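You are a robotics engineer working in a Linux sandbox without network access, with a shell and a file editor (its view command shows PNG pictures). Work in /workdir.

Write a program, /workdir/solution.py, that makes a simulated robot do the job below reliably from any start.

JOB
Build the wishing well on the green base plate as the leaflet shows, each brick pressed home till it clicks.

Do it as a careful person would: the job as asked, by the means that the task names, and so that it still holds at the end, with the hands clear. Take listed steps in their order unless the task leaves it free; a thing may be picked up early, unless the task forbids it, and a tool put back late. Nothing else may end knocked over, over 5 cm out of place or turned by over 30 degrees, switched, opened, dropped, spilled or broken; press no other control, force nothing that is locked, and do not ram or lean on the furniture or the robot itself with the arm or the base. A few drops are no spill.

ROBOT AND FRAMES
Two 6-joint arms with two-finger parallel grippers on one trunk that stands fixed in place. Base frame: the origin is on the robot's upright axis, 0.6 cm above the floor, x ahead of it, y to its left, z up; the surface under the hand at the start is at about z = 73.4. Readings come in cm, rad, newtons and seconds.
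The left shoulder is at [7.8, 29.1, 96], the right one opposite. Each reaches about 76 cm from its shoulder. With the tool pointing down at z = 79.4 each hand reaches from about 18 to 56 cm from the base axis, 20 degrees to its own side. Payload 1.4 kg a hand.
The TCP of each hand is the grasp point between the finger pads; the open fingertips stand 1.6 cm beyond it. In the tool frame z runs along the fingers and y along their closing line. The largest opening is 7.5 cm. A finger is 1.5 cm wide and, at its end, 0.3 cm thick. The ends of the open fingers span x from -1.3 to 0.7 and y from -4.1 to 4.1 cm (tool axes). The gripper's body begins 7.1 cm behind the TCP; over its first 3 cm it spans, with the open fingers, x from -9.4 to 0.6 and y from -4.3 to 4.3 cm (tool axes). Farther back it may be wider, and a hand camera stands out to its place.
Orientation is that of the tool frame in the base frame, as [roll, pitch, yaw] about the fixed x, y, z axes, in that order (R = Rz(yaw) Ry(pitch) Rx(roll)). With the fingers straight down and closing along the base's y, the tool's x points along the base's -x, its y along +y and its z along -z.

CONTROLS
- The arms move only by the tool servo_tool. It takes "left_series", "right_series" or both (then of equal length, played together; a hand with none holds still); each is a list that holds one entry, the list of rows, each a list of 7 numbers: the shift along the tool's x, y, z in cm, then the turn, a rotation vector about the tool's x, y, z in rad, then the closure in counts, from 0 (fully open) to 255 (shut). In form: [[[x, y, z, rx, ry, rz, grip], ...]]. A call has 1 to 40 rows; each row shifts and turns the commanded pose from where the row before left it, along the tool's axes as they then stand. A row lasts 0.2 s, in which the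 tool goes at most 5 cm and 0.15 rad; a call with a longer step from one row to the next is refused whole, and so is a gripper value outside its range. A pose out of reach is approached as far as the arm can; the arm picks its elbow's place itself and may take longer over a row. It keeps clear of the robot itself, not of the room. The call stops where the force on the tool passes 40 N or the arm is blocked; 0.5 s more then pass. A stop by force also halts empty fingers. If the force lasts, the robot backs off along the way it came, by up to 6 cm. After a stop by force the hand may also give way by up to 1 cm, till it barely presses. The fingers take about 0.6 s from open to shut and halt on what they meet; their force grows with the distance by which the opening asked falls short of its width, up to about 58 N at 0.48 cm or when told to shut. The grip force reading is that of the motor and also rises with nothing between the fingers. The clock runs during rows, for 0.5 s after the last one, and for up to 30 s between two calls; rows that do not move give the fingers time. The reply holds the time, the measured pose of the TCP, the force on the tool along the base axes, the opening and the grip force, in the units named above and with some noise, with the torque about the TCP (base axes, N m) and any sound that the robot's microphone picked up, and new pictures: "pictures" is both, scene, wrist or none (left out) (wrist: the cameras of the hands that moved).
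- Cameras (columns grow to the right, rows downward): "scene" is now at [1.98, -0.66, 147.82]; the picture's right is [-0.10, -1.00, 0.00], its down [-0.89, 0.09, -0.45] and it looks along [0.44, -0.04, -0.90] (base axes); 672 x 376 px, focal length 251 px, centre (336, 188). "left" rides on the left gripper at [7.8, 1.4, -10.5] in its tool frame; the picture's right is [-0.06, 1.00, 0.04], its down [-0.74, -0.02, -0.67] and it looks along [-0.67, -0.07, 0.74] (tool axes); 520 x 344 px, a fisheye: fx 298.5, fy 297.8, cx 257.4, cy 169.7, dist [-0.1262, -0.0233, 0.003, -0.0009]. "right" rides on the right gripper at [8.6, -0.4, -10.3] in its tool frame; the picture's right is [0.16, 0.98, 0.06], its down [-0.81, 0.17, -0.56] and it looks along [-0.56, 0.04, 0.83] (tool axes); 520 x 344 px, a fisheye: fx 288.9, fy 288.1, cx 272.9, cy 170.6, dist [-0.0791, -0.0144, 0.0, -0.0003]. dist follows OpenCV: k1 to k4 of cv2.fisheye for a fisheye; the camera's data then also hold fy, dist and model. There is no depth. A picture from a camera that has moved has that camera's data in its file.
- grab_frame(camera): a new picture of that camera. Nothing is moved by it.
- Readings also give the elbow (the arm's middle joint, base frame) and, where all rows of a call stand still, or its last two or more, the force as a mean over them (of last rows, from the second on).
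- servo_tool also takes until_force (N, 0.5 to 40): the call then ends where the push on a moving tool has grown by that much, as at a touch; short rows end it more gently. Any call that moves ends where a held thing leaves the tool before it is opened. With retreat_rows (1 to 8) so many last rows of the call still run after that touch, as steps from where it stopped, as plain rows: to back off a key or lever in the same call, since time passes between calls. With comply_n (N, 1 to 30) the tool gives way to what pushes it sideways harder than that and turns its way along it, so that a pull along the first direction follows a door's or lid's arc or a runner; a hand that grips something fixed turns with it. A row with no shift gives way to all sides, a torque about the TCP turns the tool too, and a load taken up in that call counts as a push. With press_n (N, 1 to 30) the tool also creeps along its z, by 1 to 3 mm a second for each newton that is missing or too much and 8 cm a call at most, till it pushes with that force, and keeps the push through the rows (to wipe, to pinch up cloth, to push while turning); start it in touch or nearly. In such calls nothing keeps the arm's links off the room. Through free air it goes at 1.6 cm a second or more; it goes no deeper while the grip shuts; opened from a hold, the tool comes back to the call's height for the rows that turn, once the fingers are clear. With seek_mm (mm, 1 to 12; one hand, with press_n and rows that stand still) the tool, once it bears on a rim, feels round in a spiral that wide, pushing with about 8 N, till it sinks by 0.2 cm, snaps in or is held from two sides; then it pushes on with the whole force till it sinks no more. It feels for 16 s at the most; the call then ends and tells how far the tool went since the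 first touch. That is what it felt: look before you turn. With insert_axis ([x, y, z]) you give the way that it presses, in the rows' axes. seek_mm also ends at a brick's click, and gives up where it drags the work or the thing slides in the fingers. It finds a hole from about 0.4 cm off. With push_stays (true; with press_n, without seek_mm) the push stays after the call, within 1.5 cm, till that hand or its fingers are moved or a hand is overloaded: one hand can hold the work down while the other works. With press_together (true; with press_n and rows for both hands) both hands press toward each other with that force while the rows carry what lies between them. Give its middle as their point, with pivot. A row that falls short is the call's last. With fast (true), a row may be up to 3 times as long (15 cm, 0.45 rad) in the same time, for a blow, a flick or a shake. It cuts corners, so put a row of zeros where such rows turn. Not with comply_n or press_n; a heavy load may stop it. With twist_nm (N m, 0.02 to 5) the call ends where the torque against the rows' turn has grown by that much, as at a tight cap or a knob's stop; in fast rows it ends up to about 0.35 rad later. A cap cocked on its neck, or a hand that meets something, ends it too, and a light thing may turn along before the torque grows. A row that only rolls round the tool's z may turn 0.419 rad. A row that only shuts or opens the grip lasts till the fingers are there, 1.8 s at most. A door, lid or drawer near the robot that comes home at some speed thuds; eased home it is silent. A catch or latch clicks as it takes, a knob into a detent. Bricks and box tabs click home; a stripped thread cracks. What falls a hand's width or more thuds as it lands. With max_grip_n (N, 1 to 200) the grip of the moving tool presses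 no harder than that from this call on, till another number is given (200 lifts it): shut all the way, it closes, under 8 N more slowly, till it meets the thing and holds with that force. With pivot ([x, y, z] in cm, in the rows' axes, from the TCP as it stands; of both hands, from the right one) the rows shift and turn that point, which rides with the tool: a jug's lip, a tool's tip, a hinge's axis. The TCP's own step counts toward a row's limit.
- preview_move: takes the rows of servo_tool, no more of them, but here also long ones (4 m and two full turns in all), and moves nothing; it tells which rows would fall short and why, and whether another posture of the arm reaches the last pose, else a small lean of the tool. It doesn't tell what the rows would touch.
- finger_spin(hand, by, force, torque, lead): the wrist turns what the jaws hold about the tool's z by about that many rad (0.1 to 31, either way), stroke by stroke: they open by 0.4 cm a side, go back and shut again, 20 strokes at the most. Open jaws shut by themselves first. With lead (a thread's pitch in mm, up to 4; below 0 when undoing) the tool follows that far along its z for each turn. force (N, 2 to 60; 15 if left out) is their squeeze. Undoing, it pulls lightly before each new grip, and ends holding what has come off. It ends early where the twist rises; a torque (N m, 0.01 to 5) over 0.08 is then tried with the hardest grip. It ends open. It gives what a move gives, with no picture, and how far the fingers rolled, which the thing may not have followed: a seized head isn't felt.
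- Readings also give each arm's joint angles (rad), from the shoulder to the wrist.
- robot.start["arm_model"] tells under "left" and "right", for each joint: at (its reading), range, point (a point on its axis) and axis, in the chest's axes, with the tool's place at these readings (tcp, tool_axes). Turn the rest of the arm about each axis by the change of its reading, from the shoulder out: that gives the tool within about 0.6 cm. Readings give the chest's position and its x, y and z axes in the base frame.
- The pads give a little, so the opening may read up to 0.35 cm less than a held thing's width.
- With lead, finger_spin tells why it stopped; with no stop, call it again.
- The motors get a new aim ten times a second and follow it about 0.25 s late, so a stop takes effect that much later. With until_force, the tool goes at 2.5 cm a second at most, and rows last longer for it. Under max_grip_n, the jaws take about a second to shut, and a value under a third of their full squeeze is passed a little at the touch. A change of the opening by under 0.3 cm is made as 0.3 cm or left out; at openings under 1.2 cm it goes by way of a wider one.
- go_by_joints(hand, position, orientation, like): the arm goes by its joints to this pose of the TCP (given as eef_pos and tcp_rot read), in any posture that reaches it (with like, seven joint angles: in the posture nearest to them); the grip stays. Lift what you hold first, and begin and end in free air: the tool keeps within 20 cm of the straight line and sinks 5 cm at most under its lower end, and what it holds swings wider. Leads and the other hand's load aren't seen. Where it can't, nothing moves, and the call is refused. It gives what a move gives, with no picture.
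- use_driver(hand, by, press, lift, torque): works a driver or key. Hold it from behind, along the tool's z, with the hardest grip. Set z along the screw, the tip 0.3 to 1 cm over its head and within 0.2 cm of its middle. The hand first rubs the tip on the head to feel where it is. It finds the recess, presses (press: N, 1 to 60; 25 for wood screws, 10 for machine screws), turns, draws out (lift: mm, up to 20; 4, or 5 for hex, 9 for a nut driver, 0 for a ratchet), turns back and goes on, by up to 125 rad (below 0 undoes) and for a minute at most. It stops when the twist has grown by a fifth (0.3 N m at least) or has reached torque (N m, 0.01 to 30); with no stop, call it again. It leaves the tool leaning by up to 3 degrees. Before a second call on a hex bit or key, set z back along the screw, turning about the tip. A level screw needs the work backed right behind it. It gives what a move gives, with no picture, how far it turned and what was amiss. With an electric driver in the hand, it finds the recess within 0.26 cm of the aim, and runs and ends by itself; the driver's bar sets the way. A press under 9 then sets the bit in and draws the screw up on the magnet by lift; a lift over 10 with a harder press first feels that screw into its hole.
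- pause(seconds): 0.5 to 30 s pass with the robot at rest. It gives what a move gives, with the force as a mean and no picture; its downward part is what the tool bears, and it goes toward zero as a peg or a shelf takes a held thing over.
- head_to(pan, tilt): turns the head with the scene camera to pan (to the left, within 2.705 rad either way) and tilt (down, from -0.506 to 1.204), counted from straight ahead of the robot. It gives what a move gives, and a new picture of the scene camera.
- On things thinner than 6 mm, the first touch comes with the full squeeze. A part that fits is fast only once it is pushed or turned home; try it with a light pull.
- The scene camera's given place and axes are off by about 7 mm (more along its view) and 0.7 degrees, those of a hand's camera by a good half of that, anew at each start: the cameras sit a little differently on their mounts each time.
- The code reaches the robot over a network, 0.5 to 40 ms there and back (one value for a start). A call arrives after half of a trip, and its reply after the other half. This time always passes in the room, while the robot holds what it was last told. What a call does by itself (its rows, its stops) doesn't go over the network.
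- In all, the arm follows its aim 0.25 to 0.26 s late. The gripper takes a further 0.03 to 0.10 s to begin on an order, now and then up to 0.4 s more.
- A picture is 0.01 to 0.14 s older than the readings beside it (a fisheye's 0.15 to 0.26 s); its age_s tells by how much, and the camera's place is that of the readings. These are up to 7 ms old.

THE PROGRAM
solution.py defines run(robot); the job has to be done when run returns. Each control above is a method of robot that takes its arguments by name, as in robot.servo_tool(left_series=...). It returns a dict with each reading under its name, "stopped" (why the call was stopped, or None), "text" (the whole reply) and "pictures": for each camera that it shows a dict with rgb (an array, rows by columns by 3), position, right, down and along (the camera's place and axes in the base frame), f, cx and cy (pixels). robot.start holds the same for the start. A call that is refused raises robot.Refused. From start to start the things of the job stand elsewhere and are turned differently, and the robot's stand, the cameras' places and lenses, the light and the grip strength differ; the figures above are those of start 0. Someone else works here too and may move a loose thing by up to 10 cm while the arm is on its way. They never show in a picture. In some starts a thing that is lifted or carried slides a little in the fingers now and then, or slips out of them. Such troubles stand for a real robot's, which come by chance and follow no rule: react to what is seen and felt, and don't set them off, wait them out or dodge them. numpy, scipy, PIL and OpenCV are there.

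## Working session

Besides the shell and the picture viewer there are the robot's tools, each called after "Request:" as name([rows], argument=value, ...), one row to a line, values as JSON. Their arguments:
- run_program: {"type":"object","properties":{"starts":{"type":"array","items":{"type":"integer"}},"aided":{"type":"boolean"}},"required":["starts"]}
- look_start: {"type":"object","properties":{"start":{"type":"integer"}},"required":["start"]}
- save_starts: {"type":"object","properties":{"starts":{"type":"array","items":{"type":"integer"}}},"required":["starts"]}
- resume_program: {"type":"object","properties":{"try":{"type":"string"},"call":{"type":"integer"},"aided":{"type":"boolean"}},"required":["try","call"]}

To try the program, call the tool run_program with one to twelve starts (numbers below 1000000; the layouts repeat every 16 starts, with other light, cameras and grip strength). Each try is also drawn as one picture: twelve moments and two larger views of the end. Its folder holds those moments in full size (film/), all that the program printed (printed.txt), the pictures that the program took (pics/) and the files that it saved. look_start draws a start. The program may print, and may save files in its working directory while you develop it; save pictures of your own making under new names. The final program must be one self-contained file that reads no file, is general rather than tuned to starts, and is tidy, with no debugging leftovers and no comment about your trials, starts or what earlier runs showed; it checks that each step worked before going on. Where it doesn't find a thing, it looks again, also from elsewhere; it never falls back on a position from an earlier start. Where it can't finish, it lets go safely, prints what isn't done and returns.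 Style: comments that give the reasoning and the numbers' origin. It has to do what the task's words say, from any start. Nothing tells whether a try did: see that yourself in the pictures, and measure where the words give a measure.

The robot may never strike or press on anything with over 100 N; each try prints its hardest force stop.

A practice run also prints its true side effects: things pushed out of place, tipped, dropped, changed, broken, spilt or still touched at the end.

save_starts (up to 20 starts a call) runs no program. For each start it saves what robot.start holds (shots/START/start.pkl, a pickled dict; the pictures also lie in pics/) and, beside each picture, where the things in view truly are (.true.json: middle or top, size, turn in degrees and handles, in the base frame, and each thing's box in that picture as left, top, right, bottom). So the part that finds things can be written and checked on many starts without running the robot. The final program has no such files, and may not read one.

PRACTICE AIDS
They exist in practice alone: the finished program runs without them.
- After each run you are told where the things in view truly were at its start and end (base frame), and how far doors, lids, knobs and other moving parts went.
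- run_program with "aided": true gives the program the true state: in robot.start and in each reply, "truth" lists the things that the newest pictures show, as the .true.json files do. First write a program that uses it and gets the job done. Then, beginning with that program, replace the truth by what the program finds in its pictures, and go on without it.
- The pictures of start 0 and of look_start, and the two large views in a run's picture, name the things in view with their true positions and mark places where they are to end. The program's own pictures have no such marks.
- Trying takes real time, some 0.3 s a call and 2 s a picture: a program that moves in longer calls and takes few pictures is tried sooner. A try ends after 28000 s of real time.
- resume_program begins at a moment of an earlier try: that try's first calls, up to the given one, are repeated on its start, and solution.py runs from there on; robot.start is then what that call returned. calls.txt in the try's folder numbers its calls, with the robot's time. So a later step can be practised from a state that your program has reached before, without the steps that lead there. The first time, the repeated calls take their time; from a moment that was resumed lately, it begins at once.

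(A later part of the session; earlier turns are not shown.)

```bash
cd /workdir && cat src/p3_vision.py src/p4_kinematics.py
```

```text
# --------------------------------------------------------------------------------------
# Seeing: known shapes are drawn into the picture and moved till they explain it
# --------------------------------------------------------------------------------------

FACES = 12  # face numbers of one solid
PATCH, RIM = 18, 3  # the side of a patch and the margin for its blur, in pixels
BLUR = 1.1  # the lens's blur with our own smoothing, in pixels
GRAIN = 1.5  # what is left of the picture's noise, in grey levels
OPPONENT = np.float32([[0.58, 0.58, 0.58], [0.71, -0.71, 0], [0.41, 0.41, -0.82]])
_gap = np.arange(PATCH)[:, None] + RIM - np.arange(PATCH + 2 * RIM)
SMOOTH = np.float32(np.exp(-_gap ** 2 / (2 * BLUR ** 2)))
SMOOTH /= SMOOTH.sum(1, keepdims=True)
SMOOTH_BETWEEN = (SMOOTH[:, 1:] + SMOOTH[:, :-1]) / 2  # for values between two pixels


class Lens:
    """Turns points in a camera's frame into pixels, and pixels into rays."""

    def __init__(self, picture):
        self.focal = np.array([picture["f"], picture.get("fy", picture["f"])])
        self.centre = np.array([picture["cx"], picture["cy"]])
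        self.size = picture["rgb"].shape[1::-1]
        self.angles = np.linspace(0, 1.2, 600)
        if picture.get("model") == "fisheye":
            bend = sum(k * self.angles ** (2 * i + 2) for i, k in enumerate(picture["dist"]))
            radii = self.angles * (1 + bend)
        else:
            radii = np.tan(self.angles)
        self.radii = np.maximum.accumulate(radii) + 1e-6 * self.angles
        self.tables = {}

    def project(self, points):
        points = np.asarray(points, float)
        aside = np.hypot(points[..., 0], points[..., 1]) + 1e-9
        radius = np.interp(np.arctan2(aside, points[..., 2]), self.angles, self.radii)
        return self.centre + self.focal * points[..., :2] * (radius / aside)[..., None]

    def rays(self, pixels):
        flat = (np.asarray(pixels, float) - self.centre) / self.focal
        radius = np.linalg.norm(flat, axis=-1, keepdims=True) + 1e-9
        angle = np.interp(radius, self.radii, self.angles)
        return np.concatenate([flat / radius * np.sin(angle), np.cos(angle)], -1)

    def table(self, step):
        """For a picture shrunk by step: each pixel's ray, and pixels per sideways radian."""
        if step not in self.tables:
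            rows, cols = np.mgrid[:self.size[1] // step, :self.size[0] // step]
            pixels = np.stack([cols, rows], -1) * step + (step - 1) / 2
            # Rays are staggered within their pixels, so that blurred edges fall between them.
            stagger = np.stack([(rows * 2 + cols // 5) % 5, (cols * 2 + rows // 5) % 5], -1)
            rays = self.rays(pixels + (stagger - 2) / 5 * step)
            spread = np.stack([self.rays(pixels + d) - self.rays(pixels - d)
                               for d in np.eye(2) * step / 2] + [self.rays(pixels)], -1)
            gain = np.linalg.inv(spread + 1e-7 * np.eye(3))[..., :2, :]
            self.tables[step] = np.float32(rays), np.float32(np.clip(gain, -3e3, 3e3))
        return self.tables[step]


class Drawing:
    """Solids (solid, pose in the camera's frame, name) cast into a window of the picture."""

    def __init__(self, lens, step, window, parts):
        x0, y0, x1, y1 = window
        self.rays = lens.table(step)[0][y0:y1, x0:x1]
        size = self.rays.shape[:2]
        self.depth = np.full(size, np.inf, np.float32)
        self.label = np.zeros(size, np.int32)
        self.part = np.full(size, -1, np.int32)
        self.shade = np.full(size + (2,), np.nan, np.float32)
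        names = [name for _, _, name in parts]
        for index, (solid, T, name) in enumerate(parts):
            inside = np.zeros(size, np.uint8)
            hull = cv2.convexHull(np.int32(outline(lens, solid, T) / step - (x0, y0)))
            cv2.fillConvexPoly(inside, hull, 1)
            cv2.polylines(inside, [hull], True, 1, 4)
            rows, cols = np.nonzero(inside)
            if len(rows) == 0:
                continue
            rays = np.float32(T[:3, :3].T) @ self.rays[rows, cols].T
            depth, face, shade = solid.cast(inv(T)[:3, 3], rays)
            front = depth < self.depth[rows, cols]
            where = rows[front], cols[front]
            self.depth[where], self.part[where] = depth[front], index
            self.label[where] = 1 + FACES * names.index(name) + face[front]
            self.shade[where] = shade.T[front]


def outline(lens, solid, T):
    """Pixels round a solid: its corners and, as a fisheye bends edges, points between."""
    corners = apply(T, solid.corners)
    return lens.project(((corners[:, None] + corners) / 2).reshape(-1, 3))


def moved(T, parts):
    return [(solid, T @ local, name) for solid, local, name in parts]


def alone(kind):
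    return [(kind, np.eye(4), "loose")]


def edge_field(image):
    """Edges as vectors at twice their angle, which is blind to the sign of the contrast."""
    gx = cv2.Sobel(image, cv2.CV_32F, 1, 0, scale=1 / 8).reshape(*image.shape[:2], -1)
    gy = cv2.Sobel(image, cv2.CV_32F, 0, 1, scale=1 / 8).reshape(gx.shape)
    return np.stack([(gx * gx - gy * gy).sum(-1), 2 * (gx * gy).sum(-1)], -1)


class View:
    """One picture, with the means to find and to fit shapes in it."""

    def __init__(self, picture, lens):
        self.lens, self.rgb = lens, np.asarray(picture["rgb"])
        axes = np.array([picture[k] for k in ("right", "down", "along")], float).T
        self.stated = pose(Rotation.from_matrix(axes).as_matrix(), picture["position"])
        self.images = {}

    def image(self, step):
        if step not in self.images:
            image = np.float32(self.rgb) @ OPPONENT.T
            if step > 1:
                image = cv2.resize(image, None, fx=1 / step, fy=1 / step,
                                   interpolation=cv2.INTER_AREA)
            self.images[step] = cv2.GaussianBlur(image, (0, 0), 0.5 if step == 1 else 0.95)
        return self.images[step]

    def window(self, parts, step, margin):
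        pixels = np.concatenate([outline(self.lens, solid, T) for solid, T, _ in parts]) / step
        size = np.array(self.lens.size) // step
        return (np.clip(pixels.min(0) - margin, 0, size).astype(int),
                np.clip(pixels.max(0) + margin, 0, size).astype(int))

    def compare(self, parts, T, others, step):
        """How well the parts at pose T explain the picture, and the way to a better pose.

        Gloss and shadows leave no colour to rely on, so in each small patch every face gets
        the colour (with a gradient) that fits best. What is left over tells how the edges
        should move. Returns the gain over a blank patch, summed, and the normal equations
        for a step of T in its own axes."""
        low, high = self.window(moved(T, parts), step, 3)
        cells = (np.array(self.lens.size) // step - 2 * RIM) // PATCH
        low = np.clip((low - RIM) // PATCH, 0, cells) * PATCH
        high = np.clip(-(-(high - RIM) // PATCH), 0, cells) * PATCH + 2 * RIM
        if (high - low <= 2 * RIM).any():
            return 0.0, np.zeros((6, 6)), np.zeros(6)
        drawn = Drawing(self.lens, step, (*low, *high), moved(T, parts) + others)
        region = np.s_[low[1]:high[1], low[0]:high[0]]
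        ours = (drawn.part >= 0) & (drawn.part < len(parts))
        side = PATCH + 2 * RIM

        def tiles(array):
            windows = np.lib.stride_tricks.sliding_window_view(array, (side, side), (0, 1))
            return windows[::PATCH, ::PATCH]

        core = np.s_[..., RIM:-RIM, RIM:-RIM]
        used = tiles(ours)[core].sum((2, 3)) > 8
        count = int(used.sum())
        if count == 0:
            return 0.0, np.zeros((6, 6)), np.zeros(6)

        # Each face in a patch gives three terms: a colour and its change in two directions.
        label = tiles(drawn.label)[used]
        patch = np.arange(count)[:, None, None]
        total = int(label.max()) + 1
        area = np.bincount((patch * total + label).ravel(), minlength=count * total)
        area = area.reshape(count, total)
        rank = np.minimum(np.argsort(np.argsort(-area, 1), 1), 9)[patch, label]
        ramp = np.float32(np.mgrid[:side, :side] / side - 0.5)
        shade = tiles(drawn.shade)[used]
        shade = np.where(np.isnan(shade), ramp, shade)
        faces = int(rank.max()) + 1
        sharp = np.zeros((count, 3, faces, side, side), np.float32)
        rows, cols = np.ogrid[:side, :side]
        for term, value in enumerate((1, shade[:, 0], shade[:, 1])):
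            sharp[patch, term, rank, rows, cols] = value

        def blurred(array, down=SMOOTH, across=SMOOTH):
            half = (array.reshape(-1, array.shape[-1]) @ across.T)
            return (down @ half.reshape(-1, array.shape[-2], PATCH)).reshape(count, -1, PATCH ** 2)

        terms = blurred(sharp)
        seen = tiles(self.image(step)[region])[used][core].reshape(count, 3, -1)
        seen = seen - seen.mean(2, keepdims=True)
        ridge = np.diag(np.repeat(np.float32([0.02, 0.3, 0.3]), faces))
        colours = np.linalg.solve(terms @ terms.swapaxes(1, 2) + ridge,
                                  terms @ seen.swapaxes(1, 2)).swapaxes(1, 2)
        rest = seen - colours @ terms
        spread = (rest ** 2).mean(2) + GRAIN ** 2
        blank = ramp[core].reshape(2, -1) - ramp[core].mean()
        blank_rest = seen - seen @ blank.T @ blank / (blank[0] ** 2).sum()
        gain = np.log(((blank_rest ** 2).mean(2) + GRAIN ** 2) / spread).sum()
        gain -= 0.1 * ((area > 3).sum() - count)  # what any further face gains by chance

        # An edge moves with the nearer of its two sides.
        depth = np.where(ours, drawn.depth, np.float32(1))
        point = (drawn.rays * depth[..., None] - np.float32(T[:3, 3])) @ np.float32(T[:3, :3])
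        slide = self.lens.table(step)[1][region] * (ours / depth)[..., None, None]
        slide = (slide.reshape(-1, 3) @ np.float32(T[:3, :3])).reshape(slide.shape)
        flow = np.concatenate([slide, np.cross(point[:, :, None], slide)], -1)
        flow_x, flow_y = flow[:, :, 0].copy(), flow[:, :, 1].copy()
        np.copyto(flow_x[:, :-1], flow[:, 1:, 0],
                  where=(drawn.depth[:, 1:] < drawn.depth[:, :-1])[..., None])
        np.copyto(flow_y[:-1], flow[1:, :, 1],
                  where=(drawn.depth[1:] < drawn.depth[:-1])[..., None])
        painted = (colours @ sharp.reshape(count, 3 * faces, -1)).reshape(count, 3, 1, side, side)
        change = -blurred(np.diff(painted, axis=4) * tiles(flow_x)[used][:, None, :, :, :-1],
                          across=SMOOTH_BETWEEN)
        change -= blurred(np.diff(painted, axis=3) * tiles(flow_y)[used][:, None, :, :-1],
                          down=SMOOTH_BETWEEN)

        # Pixels and patches that stay unexplained (glints, foreign edges) count for less.
        weight = 1 / (1 + (rest ** 2 / spread[..., None]).sum(1, keepdims=True) / 12)
        both = np.concatenate([change, rest], 1)
        weighted = terms * weight
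        both -= np.linalg.solve(weighted @ terms.swapaxes(1, 2) + ridge,
                                weighted @ both.swapaxes(1, 2)).swapaxes(1, 2) @ terms
        change, rest = both[:, :18].reshape(count, 3, 6, -1), both[:, 18:, :, None]
        # Some 25 neighbouring pixels share one error, for the blur.
        weighted = change * (weight[:, None] / (25 * spread[..., None, None]))
        return (float(gain), np.float64((weighted @ change.swapaxes(2, 3)).sum((0, 1))),
                np.float64((weighted @ rest).sum((0, 1))[:, 0]))

    def fit(self, parts, T, prior, others=(), steps=(2, 1), rounds=7):
        """Refines T. prior(T) gives what else is known, as errors in standard deviations.

        Returns the pose and its gain."""
        gain = 0.0
        size = max(np.abs(apply(local, solid.corners)).max() for solid, local, _ in parts)
        for step in steps:
            for _ in range(rounds):
                gain, H, g = self.compare(parts, T, list(others), step)
                error = prior(T)
                J = np.array([(prior(T @ nudge(d * 1e-4)) - error) / 1e-4 for d in np.eye(6)])
                move = np.linalg.solve(H + J @ J.T + 1e-3 * np.eye(6), g - J @ error)
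                T = T @ nudge(move)
                if norm(move[:3]) + size * norm(move[3:]) < 0.012 * step ** 2:
                    break
        self.information = H
        return T, gain

    def fit_outline(self, parts, T, mask, prior, others=(), reaches=(12, 4, 1.5)):
        """Pulls the parts' free outline onto the edge of a mask, also from far off.

        Returns the pose and the share of the outline that then lies on that edge."""
        mask = np.uint8(mask)
        distance = (cv2.distanceTransform(1 - mask, cv2.DIST_L2, 5)
                    - cv2.distanceTransform(mask, cv2.DIST_L2, 5))
        distance = cv2.GaussianBlur(np.clip(distance, -200, 200), (0, 0), 1)
        share = 0.0
        for reach in reaches:
            points = self.outline_points(parts, T, others)
            if len(points) < 12:
                return T, 0.0

            def gaps(T):
                pixels = self.lens.project(apply(T, points))
                return ndimage.map_coordinates(distance, pixels.T[::-1], order=1, mode="nearest")

            def errors(move):
                gap = gaps(T @ nudge(move)) / reach
                soft = np.sign(gap) * np.sqrt(np.log1p(gap ** 2) * 60 / len(points))
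                return np.r_[soft, prior(T @ nudge(move))]

            if prior:
                T = T @ nudge(least_squares(lambda x: errors(x - 1), np.ones(6), diff_step=1e-3,
                                            x_scale=[1, 1, 1, 0.1, 0.1, 0.1], method="lm",
                                            max_nfev=100, xtol=1e-3).x - 1)
            share = float(np.mean(np.abs(gaps(T)) < 3))
        return T, share

    def outline_points(self, parts, T, others):
        """Points of the parts that border on the background, in the parts' own frame."""
        low, high = self.window(moved(T, parts), 2, 3)
        if (high - low < 4).any():
            return np.zeros((0, 3))
        drawn = Drawing(self.lens, 2, (*low, *high), moved(T, parts) + list(others))
        edge = ((drawn.part >= 0) & ndimage.binary_dilation(drawn.part < 0)
                & ~ndimage.binary_dilation(drawn.part >= len(parts), iterations=3))
        return apply(inv(T), drawn.rays[edge] * drawn.depth[edge, None])

    def search(self, parts, guesses, radius, others=(), likeness=None, step=2):
        """Slides the edges of each guessed pose over the picture, by up to radius pixels.

        likeness is a picture of how well each pixel's colour suits. Returns (match, pose)
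        for each guess, the best first; a match of 1 has all edges and colours right."""
        image = self.image(step)
        edges = edge_field(image)
        edges /= np.linalg.norm(edges, axis=-1, keepdims=True) + 2.0 ** 2
        free = np.ones(image.shape[:2], np.float32)
        if others:
            hidden = Drawing(self.lens, step, (0, 0, *image.shape[1::-1]), list(others)).part >= 0
            free[cv2.dilate(np.uint8(hidden), np.ones((3, 3))) > 0] = 0
        if likeness is None:
            likeness = np.zeros_like(free)
        likeness = cv2.resize(likeness, free.shape[::-1], interpolation=cv2.INTER_AREA)
        r = int(radius / step) + 1
        field = np.pad(np.dstack([edges, likeness]) * free[..., None], ((r, r), (r, r), (0, 0)))
        away = np.hypot(*np.mgrid[-r:r + 1, -r:r + 1]) / r
        found = []
        for T in guesses:
            low, high = self.window(moved(T, parts), step, 5)
            if (high - low < 8).any():
                continue
            label = Drawing(self.lens, step, (*low, *high), moved(T, parts)).label
            face = (label - 1) % FACES
            label = np.where((label > 0) & (face == 9), label - 9, label)  # a rim is like the top
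            label = np.where((label > 0) & (face == 11), label - 1, label)
            masks = np.float32(label[..., None] == np.unique(label))
            lines = edge_field(cv2.GaussianBlur(masks, (0, 0), 0.9))
            body = np.float32(label > 0)
            if body.sum() < 10:
                continue
            around = cv2.dilate(body, np.ones((7, 7))) - body
            template = np.dstack([lines / (np.linalg.norm(lines, axis=-1).sum() + 1e-6),
                                  0.5 * (body / body.sum() - around / (around.sum() + 1))])
            match = cv2.matchTemplate(field[low[1]:high[1] + 2 * r, low[0]:high[0] + 2 * r],
                                      template, cv2.TM_CCORR) - 0.04 * away ** 2
            row, col = np.unravel_index(match.argmax(), match.shape)
            middle = (np.array(ndimage.center_of_mass(body))[::-1] + low) * step
            before, after = self.lens.rays([middle, middle + np.array([col - r, row - r]) * step])
            found.append((float(match[row, col]), pose(rot(np.cross(before, after))) @ T))
        return sorted(found, key=lambda entry: -entry[0])


def near_to(T, spread):
    """A prior: the pose is T, give or take spread (six numbers, in T's axes)."""
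    return lambda other: offset(T, other) / spread


# --------------------------------------------------------------------------------------
# The arms' geometry (from arm_model)
# --------------------------------------------------------------------------------------

# A posture is six angles: the base's turn, the upper arm's lean, the elbow's bend, and the
# wrist's pitch, sideways lean and roll.
UPPER_ARM, FOREARM, SHOULDER_OUT, WRIST_LINK = 26.4, 25.224, 2.0, 7.4
WRIST_TO_TCP = np.array([4.4, 0.0, 16.63])
LOWEST = np.array([-2.5, -1.5, 0.15, -1.28, -1.5, -2.05])
HIGHEST = np.array([2.5, 2.0, 2.8, 1.77, 1.5, 2.05])


def arm_base(side):
    return np.array([6.0, 30.0 * side, 96.0])


def arm_points(side, q):
    """Shoulder, elbow, forearm's end and wrist in the base frame."""
    leans = np.cumsum(q[1:4])
    lengths = np.array([UPPER_ARM, FOREARM, WRIST_LINK])
    out = SHOULDER_OUT + np.r_[0, np.cumsum(lengths * np.sin(leans))]
    up = np.r_[0, np.cumsum(lengths * np.cos(leans))]
    return arm_base(side) + np.c_[out * np.cos(q[0]), out * np.sin(q[0]), up]


def tool_pose(side, q):
    R = rot_z(q[0]) @ rot_y(q[1] + q[2] + q[3] - np.pi) @ rot_x(q[4]) @ rot_z(q[5]) @ DOWN
    return pose(R, arm_points(side, q)[3] + R @ WRIST_TO_TCP)


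def posture(side, T):
    """The inverse of tool_pose. Out of reach, the elbow's bend is 0."""
    wrist = T[:3, 3] - T[:3, :3] @ WRIST_TO_TCP - arm_base(side)
    turn = np.arctan2(wrist[1], wrist[0])
    M = rot_z(-turn) @ T[:3, :3] @ DOWN
    pitch = np.arctan2(M[0, 2], M[2, 2])
    out = np.hypot(wrist[0], wrist[1]) - SHOULDER_OUT + WRIST_LINK * np.sin(pitch)
    up = wrist[2] + WRIST_LINK * np.cos(pitch)
    stretch = (out ** 2 + up ** 2 - UPPER_ARM ** 2 - FOREARM ** 2) / (2 * UPPER_ARM * FOREARM)
    bend = np.arccos(min(1, max(-1, stretch)))
    lean = np.arctan2(out, up) - np.arctan2(FOREARM * np.sin(bend),
                                            UPPER_ARM + FOREARM * np.cos(bend))
    return np.array([turn, lean, bend, pitch + np.pi - lean - bend,
                     -np.arcsin(M[1, 2]), np.arctan2(M[1, 0], M[1, 1])])


def leeway(q):
    """How far the posture is from the nearest end of a joint's range."""
    return min((q - LOWEST).min(), (HIGHEST - q).min())


def jacobian(side, q):
    """The TCP's shift and turn (base axes) for each joint's turn."""
    T = tool_pose(side, q)
    steps = np.array([offset(T, tool_pose(side, q + d * 1e-4)) / 1e-4 for d in np.eye(6)]).T
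    return np.r_[T[:3, :3] @ steps[:3], T[:3, :3] @ steps[3:]]
```

```bash
cd /workdir && cat src/p5_survey.py src/lib1.py src/lib2.py src/rec.py
```

```text
# --------------------------------------------------------------------------------------
# The lie of the table: the base plate, the tray, and spots that may be bricks
# --------------------------------------------------------------------------------------

CELL = 0.25  # of the table's map, in cm; about one pixel of the scene camera
AHEAD, ACROSS = np.mgrid[-34:28:CELL, -62:62:CELL]  # the map's cells, about the base plate


def green_mask(view):
    red, green, blue = cv2.split(np.float32(cv2.GaussianBlur(view.rgb, (0, 0), 0.8)))
    mask = np.uint8((green - red > 10 + 0.1 * green) & (green > blue))
    return ndimage.binary_fill_holes(cv2.morphologyEx(mask, cv2.MORPH_CLOSE, np.ones((5, 5))))


def on_level(view, pixels, z):
    """Where the pixels' rays meet the level z."""
    rays = view.lens.rays(pixels) @ view.camera[:3, :3].T
    eye = view.camera[:3, 3]
    return eye + rays * (z - eye[2]) / np.minimum(rays[..., 2:], -0.05)


def green_squares(view, z):
    """Poses for the green patches that have about the base plate's size, the best first."""
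    red, green, _ = cv2.split(np.float32(view.rgb))
    labels, count = ndimage.label(green_mask(view))
    found = []
    for index in np.flatnonzero(np.bincount(labels.ravel())[1:] > 150) + 1:
        patch = labels == index
        points = on_level(view, np.argwhere(patch)[:, ::-1], z + PLATE_H / 2)[:, :2]
        centre, size, angle = cv2.minAreaRect(np.float32(points))
        misfit = np.abs(np.log((np.array(size) + 0.1) / (8 * PITCH))).sum()
        paleness = np.median(red[patch] / (green[patch] + 1))
        if misfit < 0.7:
            found.append((misfit + paleness, pose(rot_z(angle * DEG), (*centre, z))))
    return [T for _, T in sorted(found, key=lambda entry: entry[0])]


def table_map(view, frame, height, image=None):
    """The picture as from straight above, on the cells of a level over the frame."""
    cells = np.stack([AHEAD, ACROSS, np.full_like(AHEAD, height)], -1)
    pixels = view.lens.project(apply(inv(view.camera) @ frame, cells))
    return cv2.remap(view.rgb if image is None else image, np.float32(pixels), None,
                     cv2.INTER_LINEAR)


def creases(image, axis):
    """Sharp lines across an axis of the map; soft shadows give none."""
    order = (2, 0, 0) if axis == 0 else (0, 2, 0)
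    return np.linalg.norm(ndimage.gaussian_filter(np.float32(image), (1.3, 1.3, 0), order), axis=2)


def first_line(profile, places, start, end):
    """The place of a profile's first clear peak on the way from start to end."""
    way = int(np.sign(end))
    ahead = np.flatnonzero((places * way > start * way) & (places * way < end * way))[::way]
    calm = np.percentile(profile[ahead], 20)
    rise = (profile - calm).clip(0) + 1e-6
    first = ahead[np.argmax(rise[ahead] >= min(0.45 * rise[ahead].max(), 3))]
    near = np.abs(places - places[first] - 0.5 * way) < 0.9
    return np.average(places[near], weights=rise[near] ** 2)


class Tray:
    """The shallow tray round the base plate. The leaflet's stand rises just behind it."""

    def __init__(self, view, plate):
        middle = np.abs(ACROSS[0]) < 28

        def profile(angle):
            image = table_map(view, pose(rot_z(angle), plate[:3, 3]), 0.5)
            return np.percentile(creases(image[:, middle], 0), 35, axis=1)

        angle, behind = 0.0, np.abs(AHEAD[:, 0] - 14) < 8
        for step, count in ((1.5, 14), (0.3, 3)):  # the far rim is sharpest at the right angle
            angle = max(angle + np.arange(-count, count + 1) * step * DEG,
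                        key=lambda angle: (profile(angle)[behind] ** 2).sum())
        self.frame = pose(rot_z(angle), plate[:3, 3])
        self.near, self.far = (first_line(profile(angle), AHEAD[:, 0], 6 * way, 25 * way)
                               for way in (-1, 1))
        inside = (AHEAD[:, 0] > self.near + 1) & (AHEAD[:, 0] < self.far - 1)
        ends = np.percentile(creases(table_map(view, self.frame, 0.5)[inside], 1), 25, axis=0)
        self.right, self.left = (first_line(ends, ACROSS[0], 10 * way, 55 * way)
                                 for way in (-1, 1))

    def inset(self, ahead, across):
        """How far a place lies within the rim."""
        return np.minimum(np.minimum(ahead - self.near, self.far - ahead),
                          np.minimum(across - self.right, self.left - across))


def fetched(image, angle, distance):
    """The map with each cell taken from that far off in that direction."""
    move = np.array([np.sin(angle), np.cos(angle)]) * distance / CELL
    return cv2.warpAffine(image, np.c_[np.eye(2), -move], image.shape[1::-1],
                          borderMode=cv2.BORDER_REPLICATE)


def off_blend(tone, first, second):
    """How far a tone is from any blend of two others."""
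    span, here = second - first, tone - first
    share = ((span * here).sum(-1) / ((span * span).sum(-1) + 1e-6)).clip(0, 1)
    return np.linalg.norm(here - share[..., None] * span, axis=-1)


def ridge(tone, angle, reach):
    """How much each cell differs from both that lie at that reach; an edge gives nothing."""
    return off_blend(tone, fetched(tone, angle, reach), fetched(tone, angle, -reach))


def blobs(view, tray, hidden):
    """Patches of a brick's size that differ from what is round them on nearly all sides.

    Yields (pose, whether it is long, its pixels, strength) for each."""
    image = table_map(view, tray.frame, 1.0)
    seen = table_map(view, tray.frame, 1.0, np.uint8(~hidden) * 255) == 255
    inset = tray.inset(AHEAD, ACROSS)
    zones = [zone & seen for zone in (inset > 1, np.abs(inset + 2) < 1) if (zone & seen).any()]
    if not zones:
        return
    image[~seen] = np.median(image[zones[0]], axis=0)
    tone = np.log(np.float32(image) + 20) @ OPPONENT.T * np.float32([0.7, 2, 2])
    # Studs speckle a brick, which tells it from a ground or a shadow of its own colour.
    speckle = np.abs(tone[..., 0] - cv2.GaussianBlur(tone[..., 0], (0, 0), 1.5)).clip(max=0.1)
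    tone = np.dstack([cv2.medianBlur(tone, 5), 5 * cv2.medianBlur(speckle, 5)])
    tone = cv2.GaussianBlur(tone, (0, 0), 0.5 / CELL)
    foreign = off_blend(tone, np.median(tone[zones[0]], axis=0), np.median(tone[zones[-1]], axis=0))

    angles = np.arange(12) * 15 * DEG
    ridges = [np.minimum(ridge(tone, angle, 3.0), 1.5 * foreign) for angle in angles]
    # Some directions or stretches may fail, for a neighbour that lies close by.
    short, long = [np.sort(ridges, axis=0)[2:6].mean(0)], []
    for k, angle in enumerate(angles):
        sides = np.sort([fetched(ridges[k - 6], angle, along) for along in range(-4, 5)], axis=0)
        long.append(np.minimum(sides[:4].mean(0), 1.5 * ridge(tone, angle, 6.3)))
    for scores in (short, long):
        is_long = scores is long
        scores = np.array([cv2.GaussianBlur(np.sqrt(score), (0, 0), 0.6 / CELL) ** 2
                           for score in scores])
        best = scores.max(0) * (seen & (inset > -18) & (AHEAD < tray.far))
        for _ in range(10 if is_long else 40):
            peak = np.unravel_index(best.argmax(), best.shape)
            if best[peak] < 0.05:
                break
            T = pose(rot_z(angles[scores[:, peak[0], peak[1]].argmax()]),
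                     (AHEAD[peak], ACROSS[peak], 0))
            along, aside = np.tensordot(T[:2, :2].T, [AHEAD - T[0, 3], ACROSS - T[1, 3]], 1)
            away = np.hypot((np.abs(along) - 3.2 * is_long).clip(0), aside)
            # What doesn't lie on the colour of the tray or the table is hardly a brick.
            strange = np.percentile(foreign[(away > 2.8) & (away < 4)], 25)
            yield (tray.frame @ T, is_long, image[away < 1.6],
                   float(best[peak] / (1 + (strange / 0.3) ** 4)))
            best[away < 3.2 + is_long] = 0


np.set_printoptions(precision=2,suppress=True,linewidth=200)
def extra(o):
    return [l for l in o['text'].split('\n') if not l.startswith(('left_','right_','chest','head','time_s','left joints','right joints','stops so'))]
class Arm:
    def __init__(s,robot,h):
        s.r=robot; s.h=h; s.side=1 if h=='left' else -1; s.upd(robot.start); s.aim=s.T.copy(); s.g=0
        s.lag=np.array([[-.004,-.008,-.006,-.006,-.002,-.008],[.004,.004,.008,.006,.002,.004]])
    def upd(s,o):
        s.o=o; h=s.h
        s.T=pose(Rotation.from_euler('xyz',o[h+'_tcp_rot']).as_matrix(),o[h+'_eef_pos']); s.q=posture(s.side,s.T)
        s.F=np.array(o.get(h+'_mean force',o[h+'_contact_force'])); s.w=o[h+'_opening']
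    def send(s,poses,still=0,g=None,**k):
        if g is not None: s.g=g
        rows=[]
        for T in poses:
            d=offset(s.aim,T); n=int(max(norm(d[:3])/4.8,norm(d[3:])/.145))+1; A=s.aim
            for i in range(1,n+1):
                B=A@nudge(d*i/n); rows.append([*map(float,offset(s.aim,B)),s.g]); s.aim=B
        rows+=[[0,0,0,0,0,0,s.g]]*still
        while len(rows)>40:
            s.r.servo_tool(**{s.h+'_series':[rows[:36]]}); rows=rows[36:]
        o=s.r.servo_tool(**{s.h+'_series':[rows]},**k); s.upd(o)
        if o['stopped']: s.aim=s.T.copy()
        if o['stopped'] or any(extra(o)): print('   !',o['time_s'],o['stopped'],extra(o))
        return o
    def far(s,T,**k):
        q0=posture(s.side,s.aim); q1=posture(s.side,T); assert leeway(q1)>0,q1
        n=int(max(norm(T[:3,3]-s.aim[:3,3])/3.5,np.abs(q1-q0).max()/.12))+1
        return s.send([tool_pose(s.side,q0+(q1-q0)*i/n) for i in range(1,n+1)],**k)
    def line(s,T,step=2.,**k):
        d=offset(s.aim,T); n=int(max(norm(d[:3])/step,norm(d[3:])/.1))+1
        return s.send([s.aim@nudge(d*i/n) for i in range(1,n+1)],**k)
    def fine(s,T,**k):
        qt=posture(s.side,T); need=qt-s.q; up=(need>0).astype(int); j=np.arange(6); act=np.abs(need)>.0009
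        qc=np.where(act,qt+s.lag[up,j],s.q+s.lag.mean(0))
        o=s.line(tool_pose(s.side,qc),step=.5,**k)
        s.lag[up[act],j[act]]=(qc-s.q)[act]
        return o
def down(side,p,roll=0,tilt=0):
    return pose(rot_z(np.arctan2(p[1]-30*side,p[0]-6))@rot_y(-tilt)@rot_z(roll)@DOWN,p)
import pickle
def kind_of(name):
    for k,K in (('green',BASE),('tile',TILE),('grey two-by-six',LONG),('grey',GREY),('white',WHITE),('pink',PINK),('brown',BEAM),('sloped',SLOPE),('purple',PURPLE),('yellow',YELLOW)):
        if k in name: return K
def true_pose(t): return pose(rot_z(t['yaw']*DEG),[*t['centre'][:2],t['centre'][2]-kind_of(t['name']).top/2])
def dark(v):
    g=cv2.GaussianBlur(v.rgb,(0,0),1).max(2)
    return g<cv2.threshold(g[60:280,120:400],0,1,cv2.THRESH_OTSU)[0]
def green(v):
    a=np.float32(cv2.GaussianBlur(v.rgb,(0,0),0.8))
    m=np.uint8((a[...,1]-a[...,0]>10+0.1*a[...,1])&(a[...,1]>a[...,2]))
    return ndimage.binary_fill_holes(cv2.morphologyEx(m,cv2.MORPH_CLOSE,np.ones((5,5))))
KP=np.array([80,80,80,10,10,10])*100.
LOG=open('exp.txt','w')
def log(*a): print(*a,file=LOG,flush=True)
def fmt(d): return '[%5.1f %5.1f %5.1f mm | %4.1f %4.1f %4.1f]'%(*d[:3]*10,*np.degrees(d[3:]))
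class X:
    def __init__(s,robot):
        s.r=robot; s.A={h:Arm(robot,h) for h in('left','right')}
        for a in s.A.values(): s.park(a); a.bias=np.zeros(6); a.obs=[]; a.lens=Lens(robot.start['pictures'][a.h]); a.CT=None
        s.truth=robot.head_to(pan=-.1,tilt=1.05)['truth']; s.used=[]
        s.P=true_pose([t for t in s.truth if 'green' in t['name']][0]); s.parts=[(BASE,np.eye(4),'base')]
        for a in s.A.values():
            for roll,d in((0,12),(1.2,7),(-1.2,7)):
                for tilt in np.arange(0,1,.1):
                    T=down(a.side,s.P[:3,3],roll,tilt)@shift(0,0,-d)
                    if leeway(posture(a.side,T))>.1: break
                a.far(T,still=2,pictures='wrist',g=80)
                if a.CT is None:
                    v=View(a.o['pictures'][a.h],a.lens); CT=inv(v.stated)@a.T; fp=finger_parts(a.w)
                    pr=lambda X:offset(inv(CT),inv(X))/np.r_[.5,.5,.7,.005,.005,.005]
                    T1,sh=v.fit_outline(fp,CT,dark(v)&~green(v),pr,[(PALM,CT,'palm')]); a.CT,g=v.fit(fp,T1,pr,[(PALM,T1,'palm')]); log('fingers',a.h,sh,g,fmt(offset(CT,a.CT)))
                a.obs.append((a.q,inv(a.CT)@s.well(a,s.view(a),[],True)))
            f=lambda x:np.r_[np.ravel([offset(inv(tool_pose(a.side,q+x))@s.P,Z)/np.r_[.1,.1,.1,.005,.005,.005] for q,Z in a.obs]),x/.03]
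            a.bias=least_squares(f,np.zeros(6),x_scale=.01).x; s.park(a)
        pickle.dump({h:(a.bias,a.CT) for h,a in s.A.items()},open('cal.pkl','wb'))
    def park(s,a):
        az=a.side*1.3; a.far(pose(rot_z(az)@DOWN,np.array([6,30*a.side,95])+rot_z(az)@[22,0,0]))
    def true(s,a): return tool_pose(a.side,a.q+a.bias)
    def read(s,a,T): return tool_pose(a.side,posture(a.side,T)-a.bias)
    def view(s,a):
        v=View(a.o['pictures'][a.h],a.lens); v.hand=moved(a.CT,finger_parts(a.w))+[(PALM,a.CT,'palm')]; v.W=a.CT@inv(s.true(a)); return v
    def well(s,a,v,held,wide=False):
        X0=v.W@s.P; pr=near_to(X0,np.r_[1,1,.7,.07,.07,.1] if wide else np.r_[1,1,.4,.015,.015,.1])
        X1,v.sh=v.fit_outline(alone(BASE),X0,green(v),pr,v.hand+held+moved(X0,s.parts[1:]))
        X,v.g=v.fit(s.parts,X1,pr,v.hand+held); return X
    def pick(s,K,tip,goal):
        s.truth=s.r.head_to(pan=-.1,tilt=1.05)['truth']; opts=[]
        for t in s.truth:
            B=true_pose(t)
            if kind_of(t['name']) is not K or norm(B[:2,3]-s.P[:2,3])<7: continue
            for a in s.A.values():
                for k in range(4):
                    if K.half[0]>2 and k%2: continue
                    G=pose(rot_z(k*np.pi/2)@DOWN,[0,0,tip+1.6])
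                    for m in np.arange(0,6.2,K.period):
                        S=goal@pose(rot_z(m)); qs=[posture(a.side,T@G@shift(0,0,-d)) for T in(B,s.P@S) for d in(0,6)]
                        if min(map(leeway,qs))>.08: opts.append((abs(qs[0][5])+abs(qs[2][5])-qs[2][2],a,B,G,S))
        if not opts: log('no',K.name); return None
        _,a,B,G,S=min(opts,key=lambda e:e[0])
        a.far(s.read(a,B@G@shift(0,0,-6)),still=2,pictures='wrist',g=80)
        B2=min([true_pose(t) for t in a.o['truth'] if kind_of(t['name']) is K],key=lambda T:norm(T[:3,3]-B[:3,3]))
        if norm(B2[:3,3]-B[:3,3])>1: s.park(a); return s.pick(K,tip,goal)
        for d in(2.5,0):
            v=s.view(a); X0=v.W@B; X1=v.search(alone(K),[X0],14,v.hand)[0][1]
            X,g=v.fit(alone(K),X1,near_to(X0,np.r_[1,1,.3,.01,.01,.1]),v.hand); log(' see',K.name,a.h,fmt(offset(X0,X)),g); B=inv(v.W)@X
            a.fine(s.read(a,B@G@shift(0,0,-d)),still=1,pictures='wrist' if d else 'none')
        a.fine(s.read(a,B@G)); H=inv(s.true(a))@B; log(' grasp',fmt(offset(inv(G),H)))
        a.send([],still=1,g=255); a.line(shift(0,0,6)@a.aim); log(' opening',a.w)
        d=offset(np.eye(4),H@G); s.H=nudge(d*[1,0,1,0,1,0])@inv(G); s.K=K; s.S=S; s.a=a
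        return a
    def look(s,tag,held=True):
        a=s.a; v=s.view(a); K=s.K
        X0=a.CT@s.H; pr=near_to(X0,np.r_[.3,.3,.3,.02,.02,.05])
        Xw=s.well(a,v,moved(X0,alone(K))); s.P=inv(v.W)@Xw
        Xh,g=v.fit(alone(K),X0,pr,v.hand+moved(Xw,s.parts)); dH=offset(s.H,inv(a.CT)@Xh); s.H=inv(a.CT)@Xh
        e=offset(Xw@s.S,Xh); log('  %3d %-8s'%(s.r.n,tag),fmt(e),'inhand',fmt(dH),'z %.2f'%a.T[2,3],'F',a.F.round(),'P',s.P[:3,3],'%.2f %d %d'%(v.sh,v.g,g),*extra(a.o),a.o['stopped'] or ''); return e
    def target(s,off): return s.read(s.a,s.P@s.S@nudge(np.array(off,float))@inv(s.H))
    def push(s,F,**k):
        a=s.a; r=(s.true(a)@s.H)[:3,3]-s.true(a)[:3,3]; f=np.array(F,float)
        qc=a.q+jacobian(a.side,a.q+a.bias).T@np.r_[f,np.cross(r,f)]/KP
        return a.line(tool_pose(a.side,qc),step=.6,**k)
    def align(s,off):
        a=s.a; off=np.array(off,float); up=np.eye(6)[2]
        a.far(s.target(up*6)); a.line(s.target(off+up*1.8),still=2,pictures='wrist'); s.look('hover')
        for i in range(4):
            a.fine(s.target(off+up*.62),still=1,pictures='wrist'); e=s.look('near')
            if norm((e-off)[:2])<.07 and i: break
    def leave(s):
        a=s.a; s.push([0,0,-1]); a.send([],still=1,g=115); s.parts.append((s.K,s.S,len(s.parts)))
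        a.line(shift(0,0,6)@a.T,step=1,still=2,pictures='wrist'); s.park(a)

# ---- development recorder (not part of the final program) ----
import pickle as _pk, time as _tm
class _Rec:
    def __init__(s, robot):
        s._r=robot; s.start=robot.start; s.Refused=robot.Refused; s.n=0
        s.f=open('log.pkl','wb'); s.put('start',{},robot.start)
    def put(s,name,k,o):
        o=dict(o); o['pictures']={c:{**p,'rgb':cv2.imencode('.png',np.asarray(p['rgb']))[1]} for c,p in (o.get('pictures') or {}).items()}
        _pk.dump((s.n,name,k,o),s.f); s.f.flush()
    def __getattr__(s,name):
        fn=getattr(s._r,name)
        def call(**k):
            o=fn(**k); s.n+=1; s.put(name,k,o); return o
        return call
_run=run
def run(robot):
    _run(_Rec(robot))
```

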